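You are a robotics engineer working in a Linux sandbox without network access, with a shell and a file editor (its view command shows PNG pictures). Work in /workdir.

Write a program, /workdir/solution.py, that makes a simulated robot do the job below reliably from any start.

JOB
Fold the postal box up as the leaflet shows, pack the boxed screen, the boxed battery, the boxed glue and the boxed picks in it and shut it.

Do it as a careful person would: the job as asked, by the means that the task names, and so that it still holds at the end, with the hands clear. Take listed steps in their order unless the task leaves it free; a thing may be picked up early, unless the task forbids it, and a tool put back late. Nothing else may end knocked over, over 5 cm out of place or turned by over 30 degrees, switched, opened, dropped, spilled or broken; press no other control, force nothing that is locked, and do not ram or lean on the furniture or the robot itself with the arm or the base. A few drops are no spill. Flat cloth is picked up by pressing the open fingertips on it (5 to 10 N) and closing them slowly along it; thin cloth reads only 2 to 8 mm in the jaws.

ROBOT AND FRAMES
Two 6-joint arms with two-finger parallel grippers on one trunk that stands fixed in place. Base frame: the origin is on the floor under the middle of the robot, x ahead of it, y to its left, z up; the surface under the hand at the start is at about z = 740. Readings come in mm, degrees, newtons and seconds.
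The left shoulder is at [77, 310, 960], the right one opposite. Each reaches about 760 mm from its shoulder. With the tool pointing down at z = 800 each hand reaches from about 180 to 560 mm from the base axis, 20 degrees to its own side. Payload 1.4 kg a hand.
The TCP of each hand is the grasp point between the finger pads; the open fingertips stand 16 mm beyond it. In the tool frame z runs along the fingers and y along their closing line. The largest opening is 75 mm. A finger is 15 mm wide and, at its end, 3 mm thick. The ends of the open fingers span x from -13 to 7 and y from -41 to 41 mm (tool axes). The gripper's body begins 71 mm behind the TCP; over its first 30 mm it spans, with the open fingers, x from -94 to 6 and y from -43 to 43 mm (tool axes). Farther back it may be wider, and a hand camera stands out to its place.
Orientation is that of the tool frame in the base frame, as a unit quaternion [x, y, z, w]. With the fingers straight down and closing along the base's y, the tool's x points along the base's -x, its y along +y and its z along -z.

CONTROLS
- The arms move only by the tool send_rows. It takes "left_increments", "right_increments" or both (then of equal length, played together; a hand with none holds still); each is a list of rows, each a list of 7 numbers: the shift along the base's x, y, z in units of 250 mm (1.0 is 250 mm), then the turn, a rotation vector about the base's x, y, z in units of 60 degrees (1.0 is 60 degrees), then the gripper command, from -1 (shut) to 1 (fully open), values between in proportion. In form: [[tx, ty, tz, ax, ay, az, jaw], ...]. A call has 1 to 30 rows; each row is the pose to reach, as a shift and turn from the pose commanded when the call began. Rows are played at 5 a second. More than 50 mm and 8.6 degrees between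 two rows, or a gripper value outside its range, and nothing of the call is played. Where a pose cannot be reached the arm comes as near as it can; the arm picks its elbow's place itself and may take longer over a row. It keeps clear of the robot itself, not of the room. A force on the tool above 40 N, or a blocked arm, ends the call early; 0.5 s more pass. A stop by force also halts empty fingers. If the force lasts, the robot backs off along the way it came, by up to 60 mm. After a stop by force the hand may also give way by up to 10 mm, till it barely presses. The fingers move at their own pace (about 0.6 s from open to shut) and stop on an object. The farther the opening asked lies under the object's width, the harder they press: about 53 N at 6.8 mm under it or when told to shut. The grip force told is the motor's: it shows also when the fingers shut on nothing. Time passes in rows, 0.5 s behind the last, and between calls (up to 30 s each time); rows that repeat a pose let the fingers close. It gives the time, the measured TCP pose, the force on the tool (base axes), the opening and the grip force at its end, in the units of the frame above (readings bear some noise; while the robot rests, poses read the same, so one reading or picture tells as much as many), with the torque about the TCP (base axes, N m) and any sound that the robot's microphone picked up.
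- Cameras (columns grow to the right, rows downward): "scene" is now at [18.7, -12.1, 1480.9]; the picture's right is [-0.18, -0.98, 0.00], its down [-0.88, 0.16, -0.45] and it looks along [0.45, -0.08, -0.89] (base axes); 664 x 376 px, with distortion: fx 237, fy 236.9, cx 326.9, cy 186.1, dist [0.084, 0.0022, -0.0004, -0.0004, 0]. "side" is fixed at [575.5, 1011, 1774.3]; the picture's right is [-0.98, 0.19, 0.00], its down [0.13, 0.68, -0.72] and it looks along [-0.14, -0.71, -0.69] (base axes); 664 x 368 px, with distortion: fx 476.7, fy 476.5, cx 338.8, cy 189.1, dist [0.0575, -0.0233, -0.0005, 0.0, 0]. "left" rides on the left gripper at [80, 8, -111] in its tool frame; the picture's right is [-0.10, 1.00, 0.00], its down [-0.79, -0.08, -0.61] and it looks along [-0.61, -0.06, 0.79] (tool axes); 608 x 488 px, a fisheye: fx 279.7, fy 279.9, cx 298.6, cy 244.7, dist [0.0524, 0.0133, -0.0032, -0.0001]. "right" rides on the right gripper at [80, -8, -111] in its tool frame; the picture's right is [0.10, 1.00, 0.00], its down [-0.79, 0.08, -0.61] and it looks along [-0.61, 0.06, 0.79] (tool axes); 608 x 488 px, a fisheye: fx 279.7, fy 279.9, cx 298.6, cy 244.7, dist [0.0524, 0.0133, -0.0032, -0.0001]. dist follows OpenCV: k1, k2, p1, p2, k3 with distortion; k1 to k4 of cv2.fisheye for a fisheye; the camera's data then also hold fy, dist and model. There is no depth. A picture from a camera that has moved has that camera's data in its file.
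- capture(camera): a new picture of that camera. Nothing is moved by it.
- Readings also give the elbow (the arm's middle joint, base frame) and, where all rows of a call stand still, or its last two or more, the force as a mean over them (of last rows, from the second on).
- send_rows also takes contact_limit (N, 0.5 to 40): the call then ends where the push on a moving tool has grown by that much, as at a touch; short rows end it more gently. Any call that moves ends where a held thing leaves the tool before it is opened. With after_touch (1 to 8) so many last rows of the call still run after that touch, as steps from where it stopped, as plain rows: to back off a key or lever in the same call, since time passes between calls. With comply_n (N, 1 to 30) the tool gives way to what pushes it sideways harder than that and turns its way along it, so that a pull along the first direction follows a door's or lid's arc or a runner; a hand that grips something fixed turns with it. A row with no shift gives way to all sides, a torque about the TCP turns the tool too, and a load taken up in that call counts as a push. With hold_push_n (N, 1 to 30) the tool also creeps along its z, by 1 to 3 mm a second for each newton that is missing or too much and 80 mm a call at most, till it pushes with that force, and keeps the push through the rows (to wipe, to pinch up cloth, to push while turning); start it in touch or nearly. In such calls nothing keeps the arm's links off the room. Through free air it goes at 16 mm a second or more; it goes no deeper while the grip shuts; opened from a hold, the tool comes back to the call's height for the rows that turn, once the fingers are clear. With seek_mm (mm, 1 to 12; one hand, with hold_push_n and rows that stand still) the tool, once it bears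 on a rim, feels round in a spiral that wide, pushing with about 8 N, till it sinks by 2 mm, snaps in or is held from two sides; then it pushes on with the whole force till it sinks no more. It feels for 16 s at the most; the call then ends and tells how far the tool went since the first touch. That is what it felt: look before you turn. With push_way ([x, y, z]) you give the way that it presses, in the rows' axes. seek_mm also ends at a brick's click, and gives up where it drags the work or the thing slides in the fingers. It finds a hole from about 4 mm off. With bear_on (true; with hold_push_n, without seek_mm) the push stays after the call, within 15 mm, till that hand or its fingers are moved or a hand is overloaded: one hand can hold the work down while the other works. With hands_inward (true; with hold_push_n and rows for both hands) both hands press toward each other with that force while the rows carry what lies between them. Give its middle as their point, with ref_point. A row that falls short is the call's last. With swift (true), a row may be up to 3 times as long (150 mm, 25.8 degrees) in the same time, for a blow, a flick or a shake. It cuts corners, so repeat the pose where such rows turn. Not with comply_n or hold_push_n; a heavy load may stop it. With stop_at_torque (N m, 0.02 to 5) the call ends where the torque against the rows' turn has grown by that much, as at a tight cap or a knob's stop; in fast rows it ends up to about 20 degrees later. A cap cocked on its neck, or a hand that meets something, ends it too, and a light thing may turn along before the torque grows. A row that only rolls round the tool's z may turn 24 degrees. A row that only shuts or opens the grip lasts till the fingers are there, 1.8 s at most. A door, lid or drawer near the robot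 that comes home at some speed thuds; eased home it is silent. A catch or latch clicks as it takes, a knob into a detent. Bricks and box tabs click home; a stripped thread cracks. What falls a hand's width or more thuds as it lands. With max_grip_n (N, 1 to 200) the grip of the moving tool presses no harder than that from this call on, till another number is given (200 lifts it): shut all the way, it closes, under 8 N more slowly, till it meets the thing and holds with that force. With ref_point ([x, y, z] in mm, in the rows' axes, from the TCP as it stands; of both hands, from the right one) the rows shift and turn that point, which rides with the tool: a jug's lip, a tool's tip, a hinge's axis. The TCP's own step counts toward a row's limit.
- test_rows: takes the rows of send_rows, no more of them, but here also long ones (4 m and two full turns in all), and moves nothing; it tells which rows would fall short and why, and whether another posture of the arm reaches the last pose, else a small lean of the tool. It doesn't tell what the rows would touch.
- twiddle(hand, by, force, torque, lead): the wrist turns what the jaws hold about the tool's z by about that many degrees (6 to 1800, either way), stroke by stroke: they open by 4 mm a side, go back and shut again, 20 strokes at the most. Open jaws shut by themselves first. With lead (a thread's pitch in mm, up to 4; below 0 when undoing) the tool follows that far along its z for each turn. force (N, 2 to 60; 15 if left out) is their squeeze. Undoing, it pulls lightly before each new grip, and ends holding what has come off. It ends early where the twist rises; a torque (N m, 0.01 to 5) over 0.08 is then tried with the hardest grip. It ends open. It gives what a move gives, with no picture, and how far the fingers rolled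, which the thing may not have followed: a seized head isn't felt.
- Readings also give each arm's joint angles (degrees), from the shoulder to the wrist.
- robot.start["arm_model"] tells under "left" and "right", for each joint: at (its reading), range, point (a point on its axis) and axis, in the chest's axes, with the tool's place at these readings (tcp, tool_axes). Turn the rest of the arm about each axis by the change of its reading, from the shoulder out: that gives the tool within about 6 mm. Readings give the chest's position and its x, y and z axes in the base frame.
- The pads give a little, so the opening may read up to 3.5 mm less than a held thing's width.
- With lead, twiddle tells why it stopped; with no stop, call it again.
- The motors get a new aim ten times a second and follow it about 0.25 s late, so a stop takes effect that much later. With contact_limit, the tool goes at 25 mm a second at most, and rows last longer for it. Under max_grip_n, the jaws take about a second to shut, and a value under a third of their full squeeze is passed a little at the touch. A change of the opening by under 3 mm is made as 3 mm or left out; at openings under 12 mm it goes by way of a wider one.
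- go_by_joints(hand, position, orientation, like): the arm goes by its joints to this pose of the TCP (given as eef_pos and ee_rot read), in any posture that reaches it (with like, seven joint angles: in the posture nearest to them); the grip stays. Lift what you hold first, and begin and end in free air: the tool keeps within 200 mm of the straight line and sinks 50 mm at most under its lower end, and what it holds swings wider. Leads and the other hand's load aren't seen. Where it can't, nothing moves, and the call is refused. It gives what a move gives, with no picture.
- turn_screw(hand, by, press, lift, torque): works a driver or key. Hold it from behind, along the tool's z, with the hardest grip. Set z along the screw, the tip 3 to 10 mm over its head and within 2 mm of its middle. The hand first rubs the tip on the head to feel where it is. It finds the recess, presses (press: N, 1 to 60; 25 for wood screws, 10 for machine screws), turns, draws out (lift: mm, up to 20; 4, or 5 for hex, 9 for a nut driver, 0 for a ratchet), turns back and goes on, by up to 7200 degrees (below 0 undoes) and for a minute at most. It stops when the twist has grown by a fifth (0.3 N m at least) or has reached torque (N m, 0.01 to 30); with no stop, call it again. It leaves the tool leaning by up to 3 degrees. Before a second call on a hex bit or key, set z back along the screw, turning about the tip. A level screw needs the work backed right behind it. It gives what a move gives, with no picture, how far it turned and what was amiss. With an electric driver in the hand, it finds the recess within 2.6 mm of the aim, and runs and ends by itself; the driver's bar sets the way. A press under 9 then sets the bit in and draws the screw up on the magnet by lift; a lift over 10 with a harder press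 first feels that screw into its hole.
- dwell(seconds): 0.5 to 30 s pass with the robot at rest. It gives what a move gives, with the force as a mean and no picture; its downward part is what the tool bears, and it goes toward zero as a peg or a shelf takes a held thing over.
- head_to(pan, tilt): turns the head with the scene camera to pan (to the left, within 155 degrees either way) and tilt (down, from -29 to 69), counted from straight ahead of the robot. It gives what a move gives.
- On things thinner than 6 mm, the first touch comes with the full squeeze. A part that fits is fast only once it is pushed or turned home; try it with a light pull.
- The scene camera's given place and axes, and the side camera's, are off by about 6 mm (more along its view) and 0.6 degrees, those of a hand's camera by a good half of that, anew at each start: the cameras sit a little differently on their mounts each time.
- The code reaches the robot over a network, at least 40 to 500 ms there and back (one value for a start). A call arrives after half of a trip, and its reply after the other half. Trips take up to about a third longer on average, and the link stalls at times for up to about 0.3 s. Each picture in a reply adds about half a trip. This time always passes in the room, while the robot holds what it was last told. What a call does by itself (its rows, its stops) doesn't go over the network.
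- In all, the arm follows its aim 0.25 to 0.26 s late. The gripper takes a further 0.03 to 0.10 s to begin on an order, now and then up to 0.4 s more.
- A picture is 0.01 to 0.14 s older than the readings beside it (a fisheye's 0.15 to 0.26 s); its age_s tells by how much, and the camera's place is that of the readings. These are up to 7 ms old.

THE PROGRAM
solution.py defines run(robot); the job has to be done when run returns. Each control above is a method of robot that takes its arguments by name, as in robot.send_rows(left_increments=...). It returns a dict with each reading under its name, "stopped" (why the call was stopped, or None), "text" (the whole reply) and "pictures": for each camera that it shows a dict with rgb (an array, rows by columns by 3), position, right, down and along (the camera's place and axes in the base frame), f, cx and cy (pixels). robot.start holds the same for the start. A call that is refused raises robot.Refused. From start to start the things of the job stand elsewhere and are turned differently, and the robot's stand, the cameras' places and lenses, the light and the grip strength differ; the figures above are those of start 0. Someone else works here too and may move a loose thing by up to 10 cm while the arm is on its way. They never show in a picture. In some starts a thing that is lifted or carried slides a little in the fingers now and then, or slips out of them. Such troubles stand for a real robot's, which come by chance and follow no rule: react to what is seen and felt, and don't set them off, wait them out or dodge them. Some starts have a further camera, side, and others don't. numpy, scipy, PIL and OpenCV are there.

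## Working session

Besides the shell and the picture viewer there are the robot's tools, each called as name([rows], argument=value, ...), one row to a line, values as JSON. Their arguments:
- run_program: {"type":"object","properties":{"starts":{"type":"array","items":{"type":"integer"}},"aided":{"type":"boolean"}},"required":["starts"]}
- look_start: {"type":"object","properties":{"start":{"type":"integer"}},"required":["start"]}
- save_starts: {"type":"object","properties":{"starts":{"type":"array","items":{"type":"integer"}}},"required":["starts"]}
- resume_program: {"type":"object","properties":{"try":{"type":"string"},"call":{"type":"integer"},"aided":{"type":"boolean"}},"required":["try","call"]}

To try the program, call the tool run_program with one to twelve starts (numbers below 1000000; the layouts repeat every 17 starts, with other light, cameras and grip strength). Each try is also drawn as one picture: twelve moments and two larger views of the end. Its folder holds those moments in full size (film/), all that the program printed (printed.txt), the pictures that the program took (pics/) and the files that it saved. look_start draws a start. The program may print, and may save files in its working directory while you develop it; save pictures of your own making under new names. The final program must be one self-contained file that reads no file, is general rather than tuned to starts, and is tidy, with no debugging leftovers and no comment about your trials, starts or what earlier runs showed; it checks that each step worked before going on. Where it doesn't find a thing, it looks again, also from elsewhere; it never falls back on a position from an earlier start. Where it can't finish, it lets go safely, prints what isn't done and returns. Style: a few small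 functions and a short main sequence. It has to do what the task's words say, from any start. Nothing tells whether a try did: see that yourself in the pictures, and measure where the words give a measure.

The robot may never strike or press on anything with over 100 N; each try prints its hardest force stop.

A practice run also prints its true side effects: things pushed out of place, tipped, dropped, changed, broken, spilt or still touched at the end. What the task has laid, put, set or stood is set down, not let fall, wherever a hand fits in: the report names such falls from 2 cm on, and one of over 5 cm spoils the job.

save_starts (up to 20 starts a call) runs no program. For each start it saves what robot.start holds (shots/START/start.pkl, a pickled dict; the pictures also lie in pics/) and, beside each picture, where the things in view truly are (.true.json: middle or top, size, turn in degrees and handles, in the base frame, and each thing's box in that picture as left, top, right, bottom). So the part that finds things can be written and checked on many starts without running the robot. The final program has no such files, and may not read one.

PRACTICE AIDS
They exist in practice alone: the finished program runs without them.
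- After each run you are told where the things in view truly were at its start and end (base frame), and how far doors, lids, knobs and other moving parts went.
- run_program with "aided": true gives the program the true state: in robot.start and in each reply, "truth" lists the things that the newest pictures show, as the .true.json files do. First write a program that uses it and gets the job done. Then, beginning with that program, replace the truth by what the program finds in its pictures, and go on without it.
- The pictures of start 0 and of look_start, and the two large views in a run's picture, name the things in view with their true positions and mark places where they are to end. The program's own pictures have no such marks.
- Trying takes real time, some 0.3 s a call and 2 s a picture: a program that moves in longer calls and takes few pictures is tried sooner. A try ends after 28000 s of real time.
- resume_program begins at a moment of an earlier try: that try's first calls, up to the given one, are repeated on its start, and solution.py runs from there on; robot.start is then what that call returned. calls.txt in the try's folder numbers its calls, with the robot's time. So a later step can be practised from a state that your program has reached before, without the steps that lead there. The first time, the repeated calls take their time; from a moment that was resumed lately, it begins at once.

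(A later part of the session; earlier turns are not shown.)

```bash
cd /workdir/dev && ls && cat PARTS && wc -l $(cat PARTS) d_dev.py full.py build.py && cat build.py full.py
```

```text
PARTS
build.py
d_dev.py
dry.py
e30.py
e31.py
e32.py
e33.py
e34.py
e35.py
e36.py
e37.py
e38.py
e39.py
e40.py
e41.py
e42.py
ed.py
ends.py
fit0.py
full.py
hd.py
hist.py
k1.py
lg
lib.py
mont.py
mv.py
off.py
old
p_arm.py
p_blank.py
p_box.py
p_item.py
p_job.py
p_kin.py
p_main.py
p_pack.py
p_see.py
pin.py
pl.py
py
sl.py
sm
t1.py
t10.py
t11.py
t12.py
t13.py
t14.py
t15.py
t2.py
t3.py
t4.py
t5.py
t6.py
t7.py
t8.py
t9.py
tuck_ok.py
vw.py
p_kin.py p_arm.py p_blank.py p_box.py p_see.py p_item.py p_job.py p_pack.py p_main.py
  102 p_kin.py
  265 p_arm.py
  171 p_blank.py
  137 p_box.py
   95 p_see.py
   70 p_item.py
  464 p_job.py
  256 p_pack.py
   53 p_main.py
  160 d_dev.py
   13 full.py
   14 build.py
 1800 total
#!/usr/bin/env python3
"""build.py exp.py [run_dir checkpoint_name] -> ../solution.py"""
import sys, base64, pickle, os
os.chdir('/workdir/dev')
parts = [p for p in open('PARTS').read().split()]
src = ''.join(open(p).read() for p in parts) + open('d_dev.py').read() + '\n' + open(sys.argv[1]).read()
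ck = ''
if len(sys.argv) > 2:
    raw = open(f'/workdir/runs/{sys.argv[2]}/ck_{sys.argv[3]}.pkl', 'rb').read()
    ck = base64.b64encode(raw).decode(); print('resume try', sys.argv[2], 'call', pickle.loads(raw)[0])
src += f'\nCHECKPOINT = {ck!r}\n'
compile(src, 'solution.py', 'exec')
open('/workdir/solution.py', 'w').write(src)
open('/workdir/dev/lib.py', 'w').write(''.join(open(p).read() for p in parts) + open('d_dev.py').read())
NOTES = False
def main(robot, state):
    if state:
        first, job, packer = state; rig = job.rig; rig.robot = robot
    else:
        rig = Rig(robot); first = -1
        job = Job(rig, *find_blank(rig)); packer = Packer(job)
    for k, (name, *step) in list(enumerate(plan(job, packer), -1))[first + 1:]:
        mark(rig, f'{k}' if k >= 0 else '99', (k, job, packer), name)
        if k == globals().get('UNTIL'): return
        perform(job, *step)
    job.back_off()
    print('DONE', robot.last['t'])
```

```bash
cd /workdir/dev && cat p_kin.py p_arm.py
```

```text
import collections
import contextlib
import copy
import functools
import itertools
import re

import numpy as np
import cv2
from scipy.optimize import least_squares
from scipy.spatial.transform import Rotation

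# ---------------------------------------------------------------- geometry

X, Y, Z = np.eye(3)
DOWN = np.diag([-1.0, 1.0, -1.0])
HANDS = ('left', 'right')
TABLE = 740.0


def vec(*a):
    return np.array(a, float)


def unit(v):
    return v / np.linalg.norm(v)


def sin(a):
    return np.sin(np.radians(a))


def cos(a):
    return np.cos(np.radians(a))


def angle(y, x):
    return np.degrees(np.arctan2(y, x))


def wrap(a):
    return (a + 180) % 360 - 180


def rot(v):
    """Rotation matrix of a rotation vector in degrees."""
    return cv2.Rodrigues(np.radians(np.asarray(v, float)))[0]


def rotvec(R):
    return Rotation.from_matrix(R).as_rotvec(degrees=True)


class Chain:
    """Forward and inverse kinematics of one arm, from the robot's own arm model."""
    JOINTS = [0, 1, 3, 4, 5, 6]
    HOME = vec(0, 0, 90, 90, 90, 0)

    def __init__(self, start, hand):
        m = start['arm_model'][hand]
        C, o = np.array(start['chest axes']).T, np.array(start['chest position'])
        self.at = np.array(m['at'])[self.JOINTS]
        self.limits = np.array(m['range'])[self.JOINTS]
        self.points = np.array(m['point'])[self.JOINTS] @ C.T + o
        self.axes = np.array([unit(C @ m['axis'][j]) for j in self.JOINTS])
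        self.tcp = C @ m['tcp'] + o
        self.tool = rot(rotvec(C @ np.array(m['tool_axes']).T))
        self.tcp, self.tool, self.points, self.axes = self.forward(self.HOME)
        self.at = self.HOME

    def forward(self, q):
        R, t, points, axes = np.eye(3), np.zeros(3), [], []
        for a, c, d in zip(self.axes, self.points, q - self.at):
            points.append(R @ c + t)
            axes.append(R @ a)
            Q = rot(a * d)
            t, R = t + R @ (c - Q @ c), R @ Q
        return R @ self.tcp + t, R @ self.tool, np.array(points), np.array(axes)

    def inverse(self, p, R):
        """Joint angles of the elbow-up posture, or None out of reach."""
        base, shoulder, elbow, wrist, bend = self.points[:5]
        knot = vec(wrist[0], wrist[1], bend[2])
        w = p + R @ self.tool.T @ (knot - self.tcp) - base
        azimuth = angle(w[1], w[0])
        R = rot(-Z * azimuth) @ R
        pitch = angle(-R[2, 2], R[0, 2])
        side = np.degrees(np.arcsin(np.clip(R[1, 2], -1, 1)))
        rest = (rot(Y * (pitch - 90)) @ rot(X * side) @ DOWN).T @ R
        link = wrist[2] - bend[2]
        r = np.hypot(w[0], w[1]) - link * cos(pitch) - (shoulder - base)[0]
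        z = w[2] + link * sin(pitch) - (shoulder - base)[2]
        upper, fore = (elbow - shoulder)[2], np.hypot(*(wrist - elbow)[[0, 2]])
        c = (r * r + z * z - upper ** 2 - fore ** 2) / (2 * upper * fore)
        if abs(c) > 0.985:
            return None
        knee = np.degrees(np.arccos(c))
        lift = angle(r, z) - angle(fore * sin(knee), upper + fore * c)
        knee += angle(*(wrist - elbow)[[2, 0]])
        signs = np.sign([self.axes[0, 2], 1, 1, 1, self.axes[4, 0], -self.axes[5, 2]])
        turn = vec(azimuth, lift, knee - 90, pitch - lift - knee, side, angle(rest[1, 0], rest[0, 0]))
        return self.HOME + signs * turn


# ---------------------------------------------------------------- the arms

TIP = vec(0, 0, 16)
WRIST = vec(-44, 0, -166.3)
NEAREST = vec(229, -np.inf, -np.inf)


class Halt(Exception):
    """The job can't go on."""


class Slipped(Halt):
    """What the hand held is gone."""


class Arm:
    """One arm. Its poses are those of the fingertips, with the arm's estimated errors taken out."""
    # joint zeros (6), give under the arm's weight (4), camera shift (3) and turn (3), base shift (3) and tilt (2)
    PRIOR = np.r_[np.zeros(6), 0.05, 0.05, 0.5, 0.58, np.zeros(10), -1]
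    SPREAD = np.r_[[2.0] * 6, 0.02, 0.02, 0.15, 0.15, [3.0] * 3, [0.35] * 3, [6.0] * 3, 1, 1]
    STIFFNESS = vec(200, 320, 250, 15, 15, 10)

    def __init__(self, start, hand):
        self.hand, self.side = hand, 1 if hand == 'left' else -1
        self.chain = Chain(start, hand)
        self.errors = self.PRIOR.copy()
        self.opening = 75.0
        self.read(start)
        self.aim, self.adrift = self.motors, False

    def read(self, reply):
        h = self.hand
        self.motors = np.array(reply[h + '_eef_pos']), Rotation.from_quat(reply[h + '_ee_rot']).as_matrix()
        self.joints = np.array(reply[h + '_joint angles'])[Chain.JOINTS]
        self.force = np.array(reply[h + '_contact_force'])
        self.width = reply[h + '_width']

    def weight_torques(self, q):
        p, R, points, axes = self.chain.forward(q)
        wrist = p + R @ WRIST
        masses = [(1, (points[1] + points[2]) / 2, 1.4), (2, (points[2] + points[3]) / 2, 1.0),
                  (3, (points[3] + wrist) / 2, 0.45), (4, wrist + 20 * R[:, 2], 0.4), (5, wrist + 80 * R[:, 2], 0.7)]
        lever = [sum(m * (c - points[j]) for k, c, m in masses if k >= j) for j in range(6)]
        return (np.cross(lever, -0.00981 * Z) * axes).sum(1)

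    def joint_errors(self, q, errors):
        return errors[:6] + np.r_[0, errors[6:10], 0] * self.weight_torques(q)

    def mounting(self, errors):
        """How the arm's base truly stands: a turn and a shift."""
        T, base = rot([errors[19], errors[20], 0]), self.chain.points[0]
        return T, base - T @ base + errors[16:19]

    def true_pose(self, motors, q, errors=None):
        errors = self.errors if errors is None else errors
        p0, R0 = self.chain.forward(q)[:2]
        p1, R1 = self.chain.forward(q + self.joint_errors(q, errors))[:2]
        R, (T, t) = R1 @ R0.T @ motors[1], self.mounting(errors)
        return T @ (motors[0] + p1 - p0 + R @ TIP) + t, T @ R

    @property
    def pose(self):
        return self.true_pose(self.motors, self.joints)

    @property
    def goal(self):
        """The pose last asked for."""
        q = self.chain.inverse(*self.aim)
        return self.true_pose(self.aim, self.joints if q is None else q)

    def joints_for(self, p, R):
        T, t = self.mounting(self.errors)
        q = self.chain.inverse(T.T @ (p - R @ TIP - t), T.T @ R)
        return None if q is None else q - self.joint_errors(q, self.errors)

    def margin(self, p, R):
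        """Degrees that the pose leaves to the nearest joint limit or a straight elbow; negative if out of reach."""
        q, (low, high) = self.joints_for(p, R), self.chain.limits.T
        return -99.0 if q is None else min(*(q - low), *(high - q), 0.35 * (q[2] - 22))

    def bearing(self, p):
        return angle(*(p - self.chain.points[0])[1::-1])

    def eased(self, p, R):
        """The turn R, leaned away from the arm's base as little as it takes to leave the joints some room."""
        axis = unit(np.cross(p - self.chain.points[0], Z))
        return max((rot(axis * lean) @ R for lean in range(0, 58, 3)), key=lambda Q: min(self.margin(p, Q), 7))

    def motor_pose(self, p, R):
        if self.margin(p, R) < 0.3:
            raise Halt(f'the {self.hand} hand cannot reach {np.round(p)}')
        p, R = self.chain.forward(self.joints_for(p, R))[:2]
        return np.maximum(p, NEAREST), R

    def pressing(self, p, R, force, at=None):
        """The pose to ask for so that the soft joints press with a force at a pose."""
        at = p if at is None else at
        q = self.chain.inverse(*self.motor_pose(p, R))
        points, axes = self.chain.forward(q)[2:]
        give = np.degrees(1 / self.STIFFNESS) + np.r_[0, self.errors[6:10], 0]
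        q = q + give * (np.cross((at - points) / 1000, force) * axes).sum(1)
        return self.true_pose(self.chain.forward(q)[:2], q)

    def rows(self, poses):
        rows, (p0, R0) = [], self.aim
        for p, R, opening in poses:
            p, R = self.motor_pose(p, R)
            rows.append([float(v) for v in np.r_[(p - p0) / 250, rotvec(R @ R0.T) / 60, np.clip(opening / 37.5 - 1, -1, 1)]])
        return rows


def blend(a, b, t):
    return a[0] + (b[0] - a[0]) * t, rot(rotvec(b[1] @ a[1].T) * t) @ a[1]


def spaced(ways, step):
    """The arms' ways in even steps that keep pace with each other."""
    tracks = {arm: [] for arm in ways}
    at = {arm: (*arm.goal, arm.opening) for arm in ways}
    for k in range(max(map(len, ways.values()))):
        to = {arm: (*way[min(k, len(way) - 1)], at[arm][2]) for arm, way in ways.items()}
        turns = {a: np.linalg.norm(rotvec(to[a][1] @ at[a][1].T)) for a in ways}
        n = max(max(np.linalg.norm(to[a][0] - at[a][0]) / step, turns[a] / min(7.5, step)) for a in ways)
        for t in np.linspace(0, 1, max(1, int(np.ceil(n))) + 1)[1:]:
            for arm in ways:
                tracks[arm].append((*blend(at[arm], to[arm], t), at[arm][2] + (to[arm][2] - at[arm][2]) * t))
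        at = to
    return tracks


class Rig:
    """Both arms and the cameras."""

    def __init__(self, robot):
        self.robot = robot
        self.left, self.right = self.arms = [Arm(robot.start, h) for h in HANDS]
        self.scene_errors, self.clicks = np.zeros(6), 0

    def call(self, control, **arguments):
        try:
            return getattr(self.robot, control)(**arguments)
        except self.robot.Refused as refusal:
            raise Halt(refusal) from None

    def take(self, reply):
        self.clicks += str(reply.get('heard')).count('click')
        for arm in self.arms:
            arm.read(reply)
        return reply

    def move(self, ways, step=35.0, rest=0, carrying=False, **options):
        """Lead each arm in ways through its list of (place, turn[, opening]); return why it stopped early, if so."""
        while True:
            goals = {arm: [arm.goal] for arm in self.arms}
            tracks = {arm: t + t[-1:] * rest for arm, t in spaced(ways, step).items()}
            total = len(tracks[next(iter(ways))])
            size = int(np.ceil(total / np.ceil(total / 30)))
            for k in range(0, total, size):
                stopped = self.play({arm: t[k:k + size] for arm, t in tracks.items()}, options)
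                if stopped:
                    break
            if not stopped or carrying or 'left the tool' not in stopped:
                return stopped
            row = min(k + int(re.search(r'\d+', stopped)[0]), total - 1)
            ways, rest = goals | {arm: t[row:] for arm, t in tracks.items()}, 0

    def follow(self, ways, **options):
        stopped = self.move(ways, **options)
        if stopped:
            raise (Slipped if 'left the tool' in stopped else Halt)(stopped)

    def travel(self, arm, to, height=110, exact=True, **options):
        """Up from where the hand is, across and down to a pose; the hand turns the way its joints allow."""
        ends = [(vec(p[0], p[1], max(p[2], TABLE + height)), R) for p, R in (arm.pose, to[:2])]
        first, last = ((p, arm.eased(p, R)) for p, R in ends)
        q = [arm.chain.inverse(*arm.motor_pose(*pose)) for pose in (first, last)]
        between = [(blend(first, last, t)[0], arm.chain.forward(q[0] + (q[1] - q[0]) * t)[1]) for t in (1 / 3, 2 / 3)]
        across = [(p, arm.eased(p, R)) for p, R in between] if np.abs(q[1] - q[0]).max() > 50 else []
        way = [(*first, arm.opening), *across, (*last, *to[2:])]
        self.follow({arm: way + [to] * exact}, **options)

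    def play(self, tracks, options):
        rows = {arm.hand + '_increments': arm.rows(t) for arm, t in tracks.items()}
        reply = self.take(self.call('send_rows', **rows, **options))
        short = any('out of reach' in key for key in reply)
        for arm in self.arms:
            if arm in tracks:
                arm.opening = tracks[arm][-1][2]
            if reply['stopped'] or short:
                arm.aim, arm.adrift = arm.motors, True
            elif arm in tracks:
                arm.aim = arm.motor_pose(*tracks[arm][-1][:2])
        if short:
            raise Halt('an arm is in the way of the robot itself')
        return reply['stopped']

    def anchor(self, arm):
        """After a stop the pose that the robot holds as commanded is only roughly known: set it anew, in free air."""
        if arm.adrift:
            p, R = arm.aim
            self.take(self.call('go_by_joints', hand=arm.hand, position=p.tolist(), like=np.insert(arm.joints, 2, 0).tolist(),
                                orientation=Rotation.from_matrix(R).as_quat().tolist()))
            arm.adrift = False

    def look(self, arm=None):
        name = arm.hand if arm else 'scene'
        return View(self.call('capture', camera=name)['pictures'][name], self, arm)


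# ---------------------------------------------------------------- the cameras

class View:
    """A picture with its camera's place."""

    def __init__(self, picture, rig, arm):
        self.data, self.rgb, self.arm = picture, picture['rgb'], arm
        self.given = np.array(picture['position']), np.array([picture[k] for k in ('right', 'down', 'along')]).T
        if arm:
            self.motors, self.joints, self.width = arm.motors, arm.joints, arm.width
        self.place, self.axes = self.camera(arm.errors if arm else rig.scene_errors)

    def camera(self, errors):
        place, axes = self.given
        if not self.arm:
            return place + errors[:3], rot(errors[3:]) @ axes
        p0, R0 = self.motors
        p, R = self.arm.true_pose(self.motors, self.joints, errors)
        return p + R @ (R0.T @ (place - p0) - TIP + errors[10:13]), R @ rot(errors[13:16]) @ R0.T @ axes

    def project(self, points, camera=None):
        place, axes = camera or (self.place, self.axes)
        x, y, z = np.moveaxis((points - place) @ axes, -1, 0)
        c, k = self.data, self.data['dist']
        if c['model'] == 'fisheye':
            r = np.hypot(x, y) + 1e-9
            t = np.arctan2(r, z)
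            s = t * np.polyval([k[3], k[2], k[1], k[0], 1], t * t) / r
            u, v = x * s, y * s
        else:
            x, y = x / z, y / z
            r2 = x * x + y * y
            s = np.polyval([k[4], k[1], k[0], 1], r2)
            u = x * s + 2 * k[2] * x * y + k[3] * (r2 + 2 * x * x)
            v = y * s + 2 * k[3] * x * y + k[2] * (r2 + 2 * y * y)
        return np.stack([c['cx'] + c['f'] * u, c['cy'] + c['fy'] * v], -1)

    def blue(self):
        """The blue channel, in which card stands out most, with the robot's dark hands blanked out."""
        rgb = self.rgb.astype(np.float32)
        blue = cv2.GaussianBlur(rgb[..., 2], (0, 0), 0.7)
        light = cv2.GaussianBlur(rgb.max(2), (0, 0), 1.5)
        dark = cv2.morphologyEx((light < 0.42 * np.percentile(light, 90)).astype(np.uint8), cv2.MORPH_OPEN, np.ones((7, 7)))
        blue[cv2.dilate(dark, np.ones((9, 9))) > 0] = np.nan
        return blue

    def sample(self, image, points):
        uv = self.project(points).astype(np.float32)
        return cv2.remap(image, uv[..., 0], uv[..., 1], cv2.INTER_LINEAR)

    def from_above(self, x, y, z):
        """The picture laid onto the level plane z, with rows along x and columns along y."""
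        return self.sample(self.rgb, np.stack(np.broadcast_arrays(x[:, None], y[None], z), -1)).astype(np.float32)
```

```bash
cd /workdir/dev && cat p_blank.py p_box.py p_see.py
```

```text
# ---------------------------------------------------------------- finding the blank

CARD = 3.0
# half of the flat blank's outline in its own frame: x across, y toward the lid, origin in the floor's middle
OUTLINE = np.array([
    (0, -182.5), (37, -182.5), (37, -185.5), (69, -185.5), (69, -182.5), (96, -182.5), (99.2, -129), (101, -129),
    (103, -138), (138, -138), (147.7, -119), (148.2, -79), (150, -79), (150, 78), (148.2, 78), (148.2, 115.5),
    (138.4, 134), (103, 134), (99, 135.5), (110, 140), (120.7, 150.2), (130, 164.5), (138.1, 182), (138.1, 262),
    (99, 276.8), (97, 283), (93.6, 283), (81.3, 324), (0, 324)])


def placed(points, spot):
    """Points of the box's frame in the base frame; spot is the floor's x, y and turn."""
    return points @ rot(Z * spot[2]).T + vec(spot[0], spot[1], TABLE)


def outline_samples(step=6.0):
    points, normals = [], []
    for a, b in zip(OUTLINE, OUTLINE[1:]):
        length = np.linalg.norm(b - a)
        t = (b - a) / length
        for d in np.arange(3, length - 2.9, step) if length > 10 else []:
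            for s in (1, -1):
                points.append([s * (a[0] + t[0] * d), a[1] + t[1] * d, CARD])
                normals.append([s * t[1], -t[0], 0])
    return np.array(points), np.array(normals)


def edge_profiles(view, points, normals, tangents, reach, camera=None):
    """The drop in brightness along a line across each edge: the lines' pixels, their ways and the drops."""
    uv = view.project(points, camera)
    along = view.project(points + tangents, camera) - uv
    n = along[:, ::-1] * [-1, 1] / np.linalg.norm(along, axis=1)[:, None]
    n *= np.sign(((view.project(points + normals, camera) - uv) * n).sum(1))[:, None]
    line = (uv[:, None] + np.arange(-reach - 1, reach + 1.01, 0.5)[:, None] * n[:, None]).astype(np.float32)
    profile = cv2.remap(view.blue, line[..., 0], line[..., 1], cv2.INTER_LINEAR, borderValue=np.nan)
    return line[:, 1:-1], n, (profile[:, :-2] - profile[:, 2:]) / (profile[:, 1:-1] + 30)


def find_edges(*where):
    """Where the card's bright face ends near each outline point: the points found, their pixels and normals."""
    line, n, drop = edge_profiles(*where)
    drop = np.nan_to_num(drop)
    i, k = np.arange(len(n)), drop[:, 1:-1].argmax(1) + 1
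    a, b, c = drop[i, k - 1], drop[i, k], drop[i, k + 1]
    ok = (b > 0.03) & (a > 0) & (c > 0) & (b >= a) & (b >= c)
    shift = 0.25 * (a - c) / np.minimum(a - 2 * b + c, -1e-9)
    return ok, (line[i, k] + shift[:, None] * n)[ok], n[ok]


def match_outline(view, spot, reaches):
    """Fit the camera's place to the flat blank at spot; return the outline points seen, their pixels and normals."""
    points, normals = outline_samples()
    world, facing, x = placed(points, spot), normals @ rot(Z * spot[2]).T, np.zeros(6)
    camera = lambda x: (view.place + x[:3], rot(x[3:]) @ view.axes)
    for reach in reaches:
        ok, uv, n = find_edges(view, world, facing, np.cross(facing, Z), reach, camera(x))
        miss = lambda x: ((view.project(world[ok], camera(x)) - uv) * n).sum(1)
        x = least_squares(lambda x: np.r_[miss(x), x[:3] / 30, x[3:] / 6], x, loss='cauchy', f_scale=reach / 5).x
    good = np.abs(miss(x)) < 1.0
    return points[ok][good], uv[good], n[good]


def fit_spot(view, spot):
    points, uv, n = match_outline(view, spot, (6, 4, 3, 2))
    return least_squares(lambda s: ((view.project(placed(points, s)) - uv) * n).sum(1), spot).x


def find_fingertips(views):
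    """Pixels of the two fingertips in pictures that one camera took with its fingers open."""
    grey = np.max([v.rgb.astype(np.float32).mean(2) for v in views], 0)
    found = []
    for u0, v0 in ((226, 210), (372, 210)):
        patch = cv2.resize(grey[v0 - 30:v0 + 25, u0 - 28:u0 + 28], None, fx=4, fy=4, interpolation=cv2.INTER_CUBIC)
        labels = cv2.connectedComponents((patch < np.percentile(patch, [4, 55]).mean()).astype(np.uint8))[1]
        v, u = np.nonzero(labels == np.bincount(labels[-1][labels[-1] > 0], minlength=1).argmax())
        found.append((u0 - 28.4 + u[v <= v.min() + 8].mean() / 4, v0 - 30.5 + v.min() / 4))
    return np.array(found)


def calibrate(rig, spot, views):
    """Fit the errors of both arms and of the scene camera, and the blank's spot, to pictures of the blank."""
    opened = [[v for v in views if v.arm is arm and v.width > 70] for arm in rig.arms]
    tips = [(vs[0], find_fingertips(vs)) for vs in opened]
    x = prior = np.r_[Arm.PRIOR, Arm.PRIOR, np.zeros(6), spot]
    spread = np.r_[Arm.SPREAD, Arm.SPREAD, [7.0] * 3, [0.6] * 3, 30, 30, 10]
    share = {rig.left: slice(0, 21), rig.right: slice(21, 42), None: slice(42, 48)}
    camera = functools.cache(lambda view, errors: view.camera(np.array(errors)))

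    def edge_misses(x, view, points, uv, n):
        return ((view.project(placed(points, x[48:]), camera(view, tuple(x[share[view.arm]]))) - uv) * n).sum(1)

    def misses(x):
        out = [(x - prior) / spread]
        out += [edge_misses(x, *s) * w * np.sqrt((10 if s[0].arm else 60) / len(s[1])) for s, w in zip(seen, trust)]
        for v, uv in tips:
            p, R = v.arm.true_pose(v.motors, v.joints, x[share[v.arm]])
            ends = p + np.array([[5.5, -38.8, 0], [5.5, 38.8, 0]]) @ R.T
            out.append((v.project(ends, v.camera(x[share[v.arm]])) - uv).ravel() / 0.7)
        return np.concatenate(out)

    for reaches in ((26, 16, 8, 4, 3), (8, 4, 3), (4, 3)):
        seen = [(v, *match_outline(v, x[48:], reaches if v.arm else (5, 3, 2))) for v in views]
        seen = [s for s in seen if len(s[1]) > 50]
        trust = np.ones(len(seen))
        for _ in range(3):
            x = least_squares(misses, x, x_scale=spread, max_nfev=4).x
            scatter = np.array([np.sqrt(np.mean(edge_misses(x, *s) ** 2)) for s in seen])
            trust = 1 / np.sqrt(1 + (scatter / 1.5) ** 4)
        rig.left.errors, rig.right.errors, rig.scene_errors = x[:21], x[21:42], x[42:48]
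        for v in views:
            v.place, v.axes = v.camera(x[share[v.arm]])
    return x[48:], scatter


def table_edge(scene):
    """The x of the table's near edge, where the dark floor ends."""
    x, y = np.arange(160, 340, 1.0), np.r_[-480:-330:5.0, 330:480:5.0]
    red = np.median(scene.from_above(x, y, TABLE)[..., 0], 1)
    return x[np.flatnonzero(red[:-25] < 0.8 * np.median(red[-25:])).max(initial=0)]


def tool(heading, lean=0.0, toward=0.0):
    """Fingers down with the hand's camera looking along heading, then leaned so that they point toward a heading."""
    return rot(lean * vec(sin(toward), -cos(toward), 0)) @ rot(Z * heading) @ DOWN


def parked(arm):
    return vec(270, 470 * arm.side, 990), tool(20 * arm.side)


def survey(rig, arm, spot):
    """Pictures of the blank by one hand's camera from several postures."""
    s, views = arm.side, []
    x = np.clip(spot[0] - 30, 330, 400)
    for dx, y, z, heading, lean, toward, opening in (
            (-80, 230, 900, -50, 10, -50, 75), (0, 60, 850, -130, 30, -40, 75), (60, -60, 840, -140, 15, -60, 75),
            (70, -40, 830, -30, 15, -20, 0), (-30, -60, 820, 40, 20, -90, 0), (-30, 70, 820, -10, 12, 170, 0),
            (-110, 60, 830, 0, 20, 0, 0), (90, 170, 840, -110, 20, -110, 75)):
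        rig.move({arm: [(vec(x + dx, y * s, z), tool(heading * s, lean, toward * s), opening)]}, rest=2)
        views.append(rig.look(arm))
    rig.move({arm: [(vec(300, 300 * s, 950), tool(0)), parked(arm)]})
    return views


def find_blank(rig):
    """Find the flat blank and the table's edge, and calibrate the arms on the blank; again if it was moved meanwhile."""
    rig.move({arm: [parked(arm)] for arm in rig.arms})
    for tilt in (60, 54, 66, 60):
        rig.take(rig.call('head_to', pan=0, tilt=tilt))
        scene = rig.look()
        score, box = search(scene, Box(vec(400, 0, 0)), range(0, 360, 4))
        log('search', score, box.spot)
        if score < 0.4:
            continue
        spot = fit_spot(scene, box.spot)
        views = [scene] + survey(rig, rig.left, spot) + survey(rig, rig.right, spot)
        scene = rig.look()
        moved = fit_spot(scene, search(scene, box, range(-40, 41, 4))[1].spot) - spot
        log('moved', moved)
        if np.abs(np.r_[moved[:2], 3 * wrap(moved[2])]).max() > 3:
            continue
        spot, scatter = calibrate(rig, spot, views)
        for arm in rig.arms:
            arm.white = card_tint([v for v in views if v.arm is arm], spot)
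        log('edge', table_edge(views[0]))
        log('blank', spot, len(scatter), scatter, (rig.left.white * 100).round(), (rig.right.white * 100).round())
        return spot, table_edge(views[0])
    raise Halt('the postal box is not to be found')


# ---------------------------------------------------------------- the box

def panels():
    """Each panel's parent, its outward way, its crease's distance from the floor's middle and its outline, lying flat."""
    whole = lambda half: [(-u, v) for u, v in half[::-1]] + half
    found = {'floor': (None, None, 0, whole([(101.3, -81.3), (101.3, 81.3)])),
             'front': ('floor', -Y, 81.3, whole([(101, -81.3), (101, -129)])),
             'top': ('front', -Y, 129, whole([(99.2, -129), (99, -136)])),
             'inner': ('top', -Y, 136, whole([(99, -136), (96, -182.5)])),
             'back': ('floor', Y, 81.3, whole([(101, 81.3), (101, 130)])),
             'lid': ('back', Y, 130, whole([(97, 130), (97, 283)])),
             'flap': ('lid', Y, 283, whole([(93.6, 283), (81.3, 324)]))}
    for s, name in ((-1, 'near '), (1, 'far ')):
        own = lambda shape: [(s * u, v) for u, v in shape]
        found[name + 'side'] = 'floor', s * X, 101.3, own([(101.3, -79), (150, -79), (150, 78), (101.3, 78)])
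        found[name + 'front ear'] = name + 'side', -Y, 79, own([(103, -79), (103, -138), (138, -138), (147.7, -119), (148.2, -79)])
        found[name + 'back ear'] = name + 'side', Y, 78, own([(103, 78), (103, 134), (138.4, 134), (148.2, 115.5), (148.2, 78)])
        found[name + 'wing'] = 'lid', s * X, 97, own([(97, 135.5), (110, 140), (120.7, 150.2), (130, 164.5), (138.1, 182), (138.1, 262), (97, 277.5)])
    return found


def borders(shape):
    """Starts, ends and outward normals of a convex outline's sides."""
    a = np.c_[shape, np.full(len(shape), CARD / 2)]
    b = np.roll(a, -1, 0)
    n = np.cross(b - a, Z) / np.linalg.norm(b - a, axis=1)[:, None]
    return a, b, n * np.sign(((a - a.mean(0)) * n).sum(1))[:, None]


def rim(name, step=5.0):
    """Points along a flat panel's outline, their outward normals, and whether they lie on a cut edge."""
    points, normals = [], []
    for a, b, n in zip(*BORDERS[name]):
        length = np.linalg.norm(b - a)
        for d in np.arange(3, length - 2.9, step):
            points.append(a + (b - a) * d / length)
            normals.append(n)
    points, normals = np.array(points), np.array(normals)
    joined = [other for other in PANELS if PANELS[other][0] == name or other == PANELS[name][0]]
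    return points, normals, ~np.any([covers(other, points + normals) for other in joined], 0)


def covers(name, points):
    a, _, n = BORDERS[name]
    return (points @ n.T <= (a * n).sum(1)).all(1)


PANELS = panels()
BORDERS = {name: borders(PANELS[name][3]) for name in PANELS}
RIMS = {name: rim(name) for name in PANELS}


class Box:
    """Where the box lies and how it is folded. Its frame has u away from the robot, v toward the lid and z up."""

    def __init__(self, spot):
        self.side = 1 if abs(spot[2]) > 90 else -1
        self.origin = vec(spot[0], spot[1], TABLE)
        self.axes = rot(Z * (spot[2] + 90 * (1 + self.side))) * [1, -self.side, 1]
        self.angles, self.locked = dict.fromkeys(PANELS, 0.0), ()

    def at(self, p):
        return self.origin + np.asarray(p, float) @ self.axes.T

    def pose(self, p, R):
        """A hand's pose in the box's frame as one in the base frame."""
        return self.at(p), self.axes @ R * [1, -self.side, 1]

    def local(self, p):
        return (p - self.origin) @ self.axes

    @property
    def turn(self):
        return angle(self.axes[1, 0], self.axes[0, 0])

    @property
    def spot(self):
        return vec(*self.origin[:2], self.turn + 90 * (1 + self.side))

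    def folding(self, name):
        """Turn and shift that take a panel from the flat blank to its place in the box's frame."""
        parent, out, distance, _ = PANELS[name]
        if not parent:
            return np.eye(3), np.zeros(3)
        R, t = self.folding(parent)
        Q, crease = rot(np.cross(out, Z) * self.angles[name]), out * distance + Z * CARD / 2
        return R @ Q, t + R @ (crease - Q @ crease)

    def on(self, name, p):
        R, t = self.folding(name)
        return np.asarray(p, float) @ R.T + t

    def changed(self, shift=(0, 0, 0), turn=(0, 0, 0), angles=()):
        other = copy.copy(self)
        other.origin, other.axes = self.origin + shift, rot(turn) @ self.axes
        other.angles = {**self.angles, **dict(angles)}
        return other

    def nearest_card(self, eye, points):
        """How far short of each point the line of sight meets card; very negative if it never does."""
        depth = np.full(len(points), -1e6)
        for name in PANELS:
            R, t = self.folding(name)
            e, p = (eye - t) @ R, (points - t) @ R
            s = (CARD / 2 - e[2]) / (p[:, 2] - e[2] + 1e-9)
            hit = covers(name, e + s[:, None] * (p - e)) & (s > 0)
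            depth[hit] = np.maximum(depth, (1 - s) * np.linalg.norm(p - e, axis=1))[hit]
        return depth

    def edges(self, eye, names=PANELS):
        """Where a bright face is seen to end: per panel, the flat points, the ways across and the ways along."""
        eye, found = self.local(eye), {}
        for name in names:
            (R, t), (points, normals, cut) = self.folding(name), RIMS[name]
            rays = (eye - t) @ R - points
            rays /= np.linalg.norm(rays, axis=1)[:, None]
            facing = np.sign(rays[:, 2:]) * Z
            face = points + facing * CARD / 2
            probes = np.vstack([face - 2 * normals, face + 3 * normals, face + 9 * normals]) @ R.T + t
            inside, close, farther = self.nearest_card(eye, probes).reshape(3, -1)
            brown = cut & ((rays * normals).sum(1) > 0.3) & (close < -2)
            on_table = (np.maximum(close, farther) < -1e5) & (np.abs(rays[:, 2]) > 0.2)
            seen = (brown | on_table) & (inside < 1)
            if seen.any():
                found[name] = np.stack([face, np.where(brown[:, None], -facing, normals), np.cross(normals, Z)])[:, seen]
        return found

    def placed(self, edges):
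        """Edges in the base frame."""
        parts = [np.empty((3, 0, 3))]
        for name, flat in edges.items():
            R, t = self.folding(name)
            parts.append(flat @ R.T + [[t], [0 * t], [0 * t]])
        points, across, along = np.concatenate(parts, 1) @ self.axes.T
        return self.origin + points, across, along


# ---------------------------------------------------------------- seeing the box

def card_map(view, x, y):
    """The table from above: 1 where it is bright and bluer than the wood, else 0."""
    top = view.from_above(x, y, TABLE + CARD) + 1
    near = top[(x > 300) & (x < 600)].reshape(-1, 3)
    warmth = near[:, 0] / near[:, 2] * (near[:, 1] > np.median(near[:, 1]) * 0.7)
    wood = np.median(near[warmth > np.percentile(warmth, 60)], 0)
    tint = np.log(top[..., 2] / top[..., 0]) - np.log(wood[2] / wood[0])
    return (np.clip((tint - 0.1) / 0.15, 0, 1) * (top[..., 2] > wood[2])).astype(np.float32)


def search(view, box, turns, res=4.0):
    """How well the box's shape matches the scene at best, and the box shifted and turned to that place."""
    x, y = np.arange(-60, 900, res), np.arange(-640, 640, res)
    card, best = card_map(view, x, y), (-1, box)
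    for turn in turns:
        turned, inside = box.changed(turn=Z * turn), np.zeros((151, 151), np.uint8)
        middle = turned.at(70 * Y)
        for name in PANELS:
            rays = turned.at(turned.on(name, BORDERS[name][0])) - view.place
            shape = view.place + rays * (TABLE + CARD - view.place[2]) / rays[:, 2:] - middle
            cv2.fillConvexPoly(inside, np.round(shape[:, 1::-1] / res + 75).astype(np.int32), 1)
        rim = cv2.dilate(inside, np.ones((9, 9))) - inside
        score = cv2.matchTemplate(card, (inside / inside.sum() - rim / rim.sum()).astype(np.float32), cv2.TM_CCORR)
        i, j = np.unravel_index(score.argmax(), score.shape)
        if score[i, j] > best[0]:
            best = score[i, j], turned.changed(vec(x[i + 75], y[j + 75], TABLE) - middle)
    return best


def register(view, box, loose=(), reaches=(12, 7, 4, 3)):
    """Fit the box's pose and its loose creases to a picture; return the box and the share of its edges that fit."""
    spread = np.r_[8, 8, 1.2, 0.3, 0.3, 3, [12] * len(loose)]
    moved = lambda x: box.changed(x[:3], x[3:6], {name: box.angles[name] + a for name, a in zip(loose, x[6:])})
    x = np.zeros(len(spread))
    for reach in reaches:
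        edges = moved(x).edges(view.place)
        ok, uv, n = find_edges(view, *moved(x).placed(edges), reach)
        if ok.sum() < 20:
            return box, 0.0
        miss = lambda x: ((view.project(moved(x).placed(edges)[0][ok]) - uv) * n).sum(1)
        soft = lambda d, scale: np.sign(d) * scale * np.sqrt(np.log1p((d / scale) ** 2))
        x = least_squares(lambda x: np.r_[soft(miss(x), reach / 4) * 0.3, x / spread], x, x_scale=spread, max_nfev=6).x
    in_sight = np.isfinite(edge_profiles(view, *moved(x).placed(edges), 1)[2]).all(1)
    return moved(x), (np.abs(miss(x)) < 1.5).sum() / max(in_sight.sum(), 40)


def shapes(ranges):
    """Every combination of angles; ranges gives them for each crease, or for a tuple of creases that bend alike."""
    groups = [(names,) if isinstance(names, str) else names for names in ranges]
    return [{name: a for names, a in zip(groups, angles) for name in names} for angles in itertools.product(*ranges.values())]


def best_shape(view, box, choices):
    """Of some choices of angles, the one whose edges show best; those near the box's own are preferred."""
    carried = set(choices[0])
    for name in PANELS:
        if PANELS[name][0] in carried:
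            carried.add(name)

    def score(angles):
        bent = box.changed(angles=angles)
        edges = bent.edges(view.place, sorted(carried))
        drop = edge_profiles(view, *bent.placed(edges), 1)[2] if edges else np.empty((0, 1))
        drop = drop[np.isfinite(drop).all(1)].max(1)
        surprise = max(abs(a - box.angles[name]) for name, a in angles.items())
        return np.clip(drop / 0.1, 0, 1).sum() / (len(drop) + 8) - min(0.003 * surprise, 0.1) - 0.1 * (surprise > 95)

    return max(choices, key=score)


def perceive(view, box, choices):
    """The box as a picture shows it, with the best of each list of choices, and the share of its edges that fit."""
    box = register(view, box)[0]
    for some in choices:
        box = box.changed(angles=best_shape(view, box, some))
    return register(view, box, [name for name in PANELS if box.angles[name] and name not in box.locked], (5, 3, 3))


def ajar(view, box):
    """The box with its lid held a little open, from three lines: the wall top's and the flap's two. None if they are faint."""
    blue = view.rgb[..., 2].astype(np.float32)

    def sharpness(name, v, outward, box):
        strips = np.stack(np.broadcast_arrays(np.arange(-70, 11, 4), v + outward * vec(-2, -1, 1, 2)[:, None], 0), -1)
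        return np.median(vec(1, 1, -1, -1) @ view.sample(blue, box.at(box.on(name, strips))))

    ridge, crease, edge = (functools.partial(sharpness, *line) for line in (('top', -137.5, -1), ('flap', 282, -1), ('flap', 324, 1)))
    box = max((box.changed(box.axes[:, 1] * v) for v in np.arange(-40, 10, 0.5)), key=ridge)
    box = max((box.changed(angles=dict(back=90, lid=a)) for a in np.arange(26, 68, 0.25)), key=crease)
    box = max((box.changed(angles=dict(flap=a)) for a in range(90)), key=edge)
    return box if edge(box) > 0.8 * np.percentile(blue, 90) else None
```

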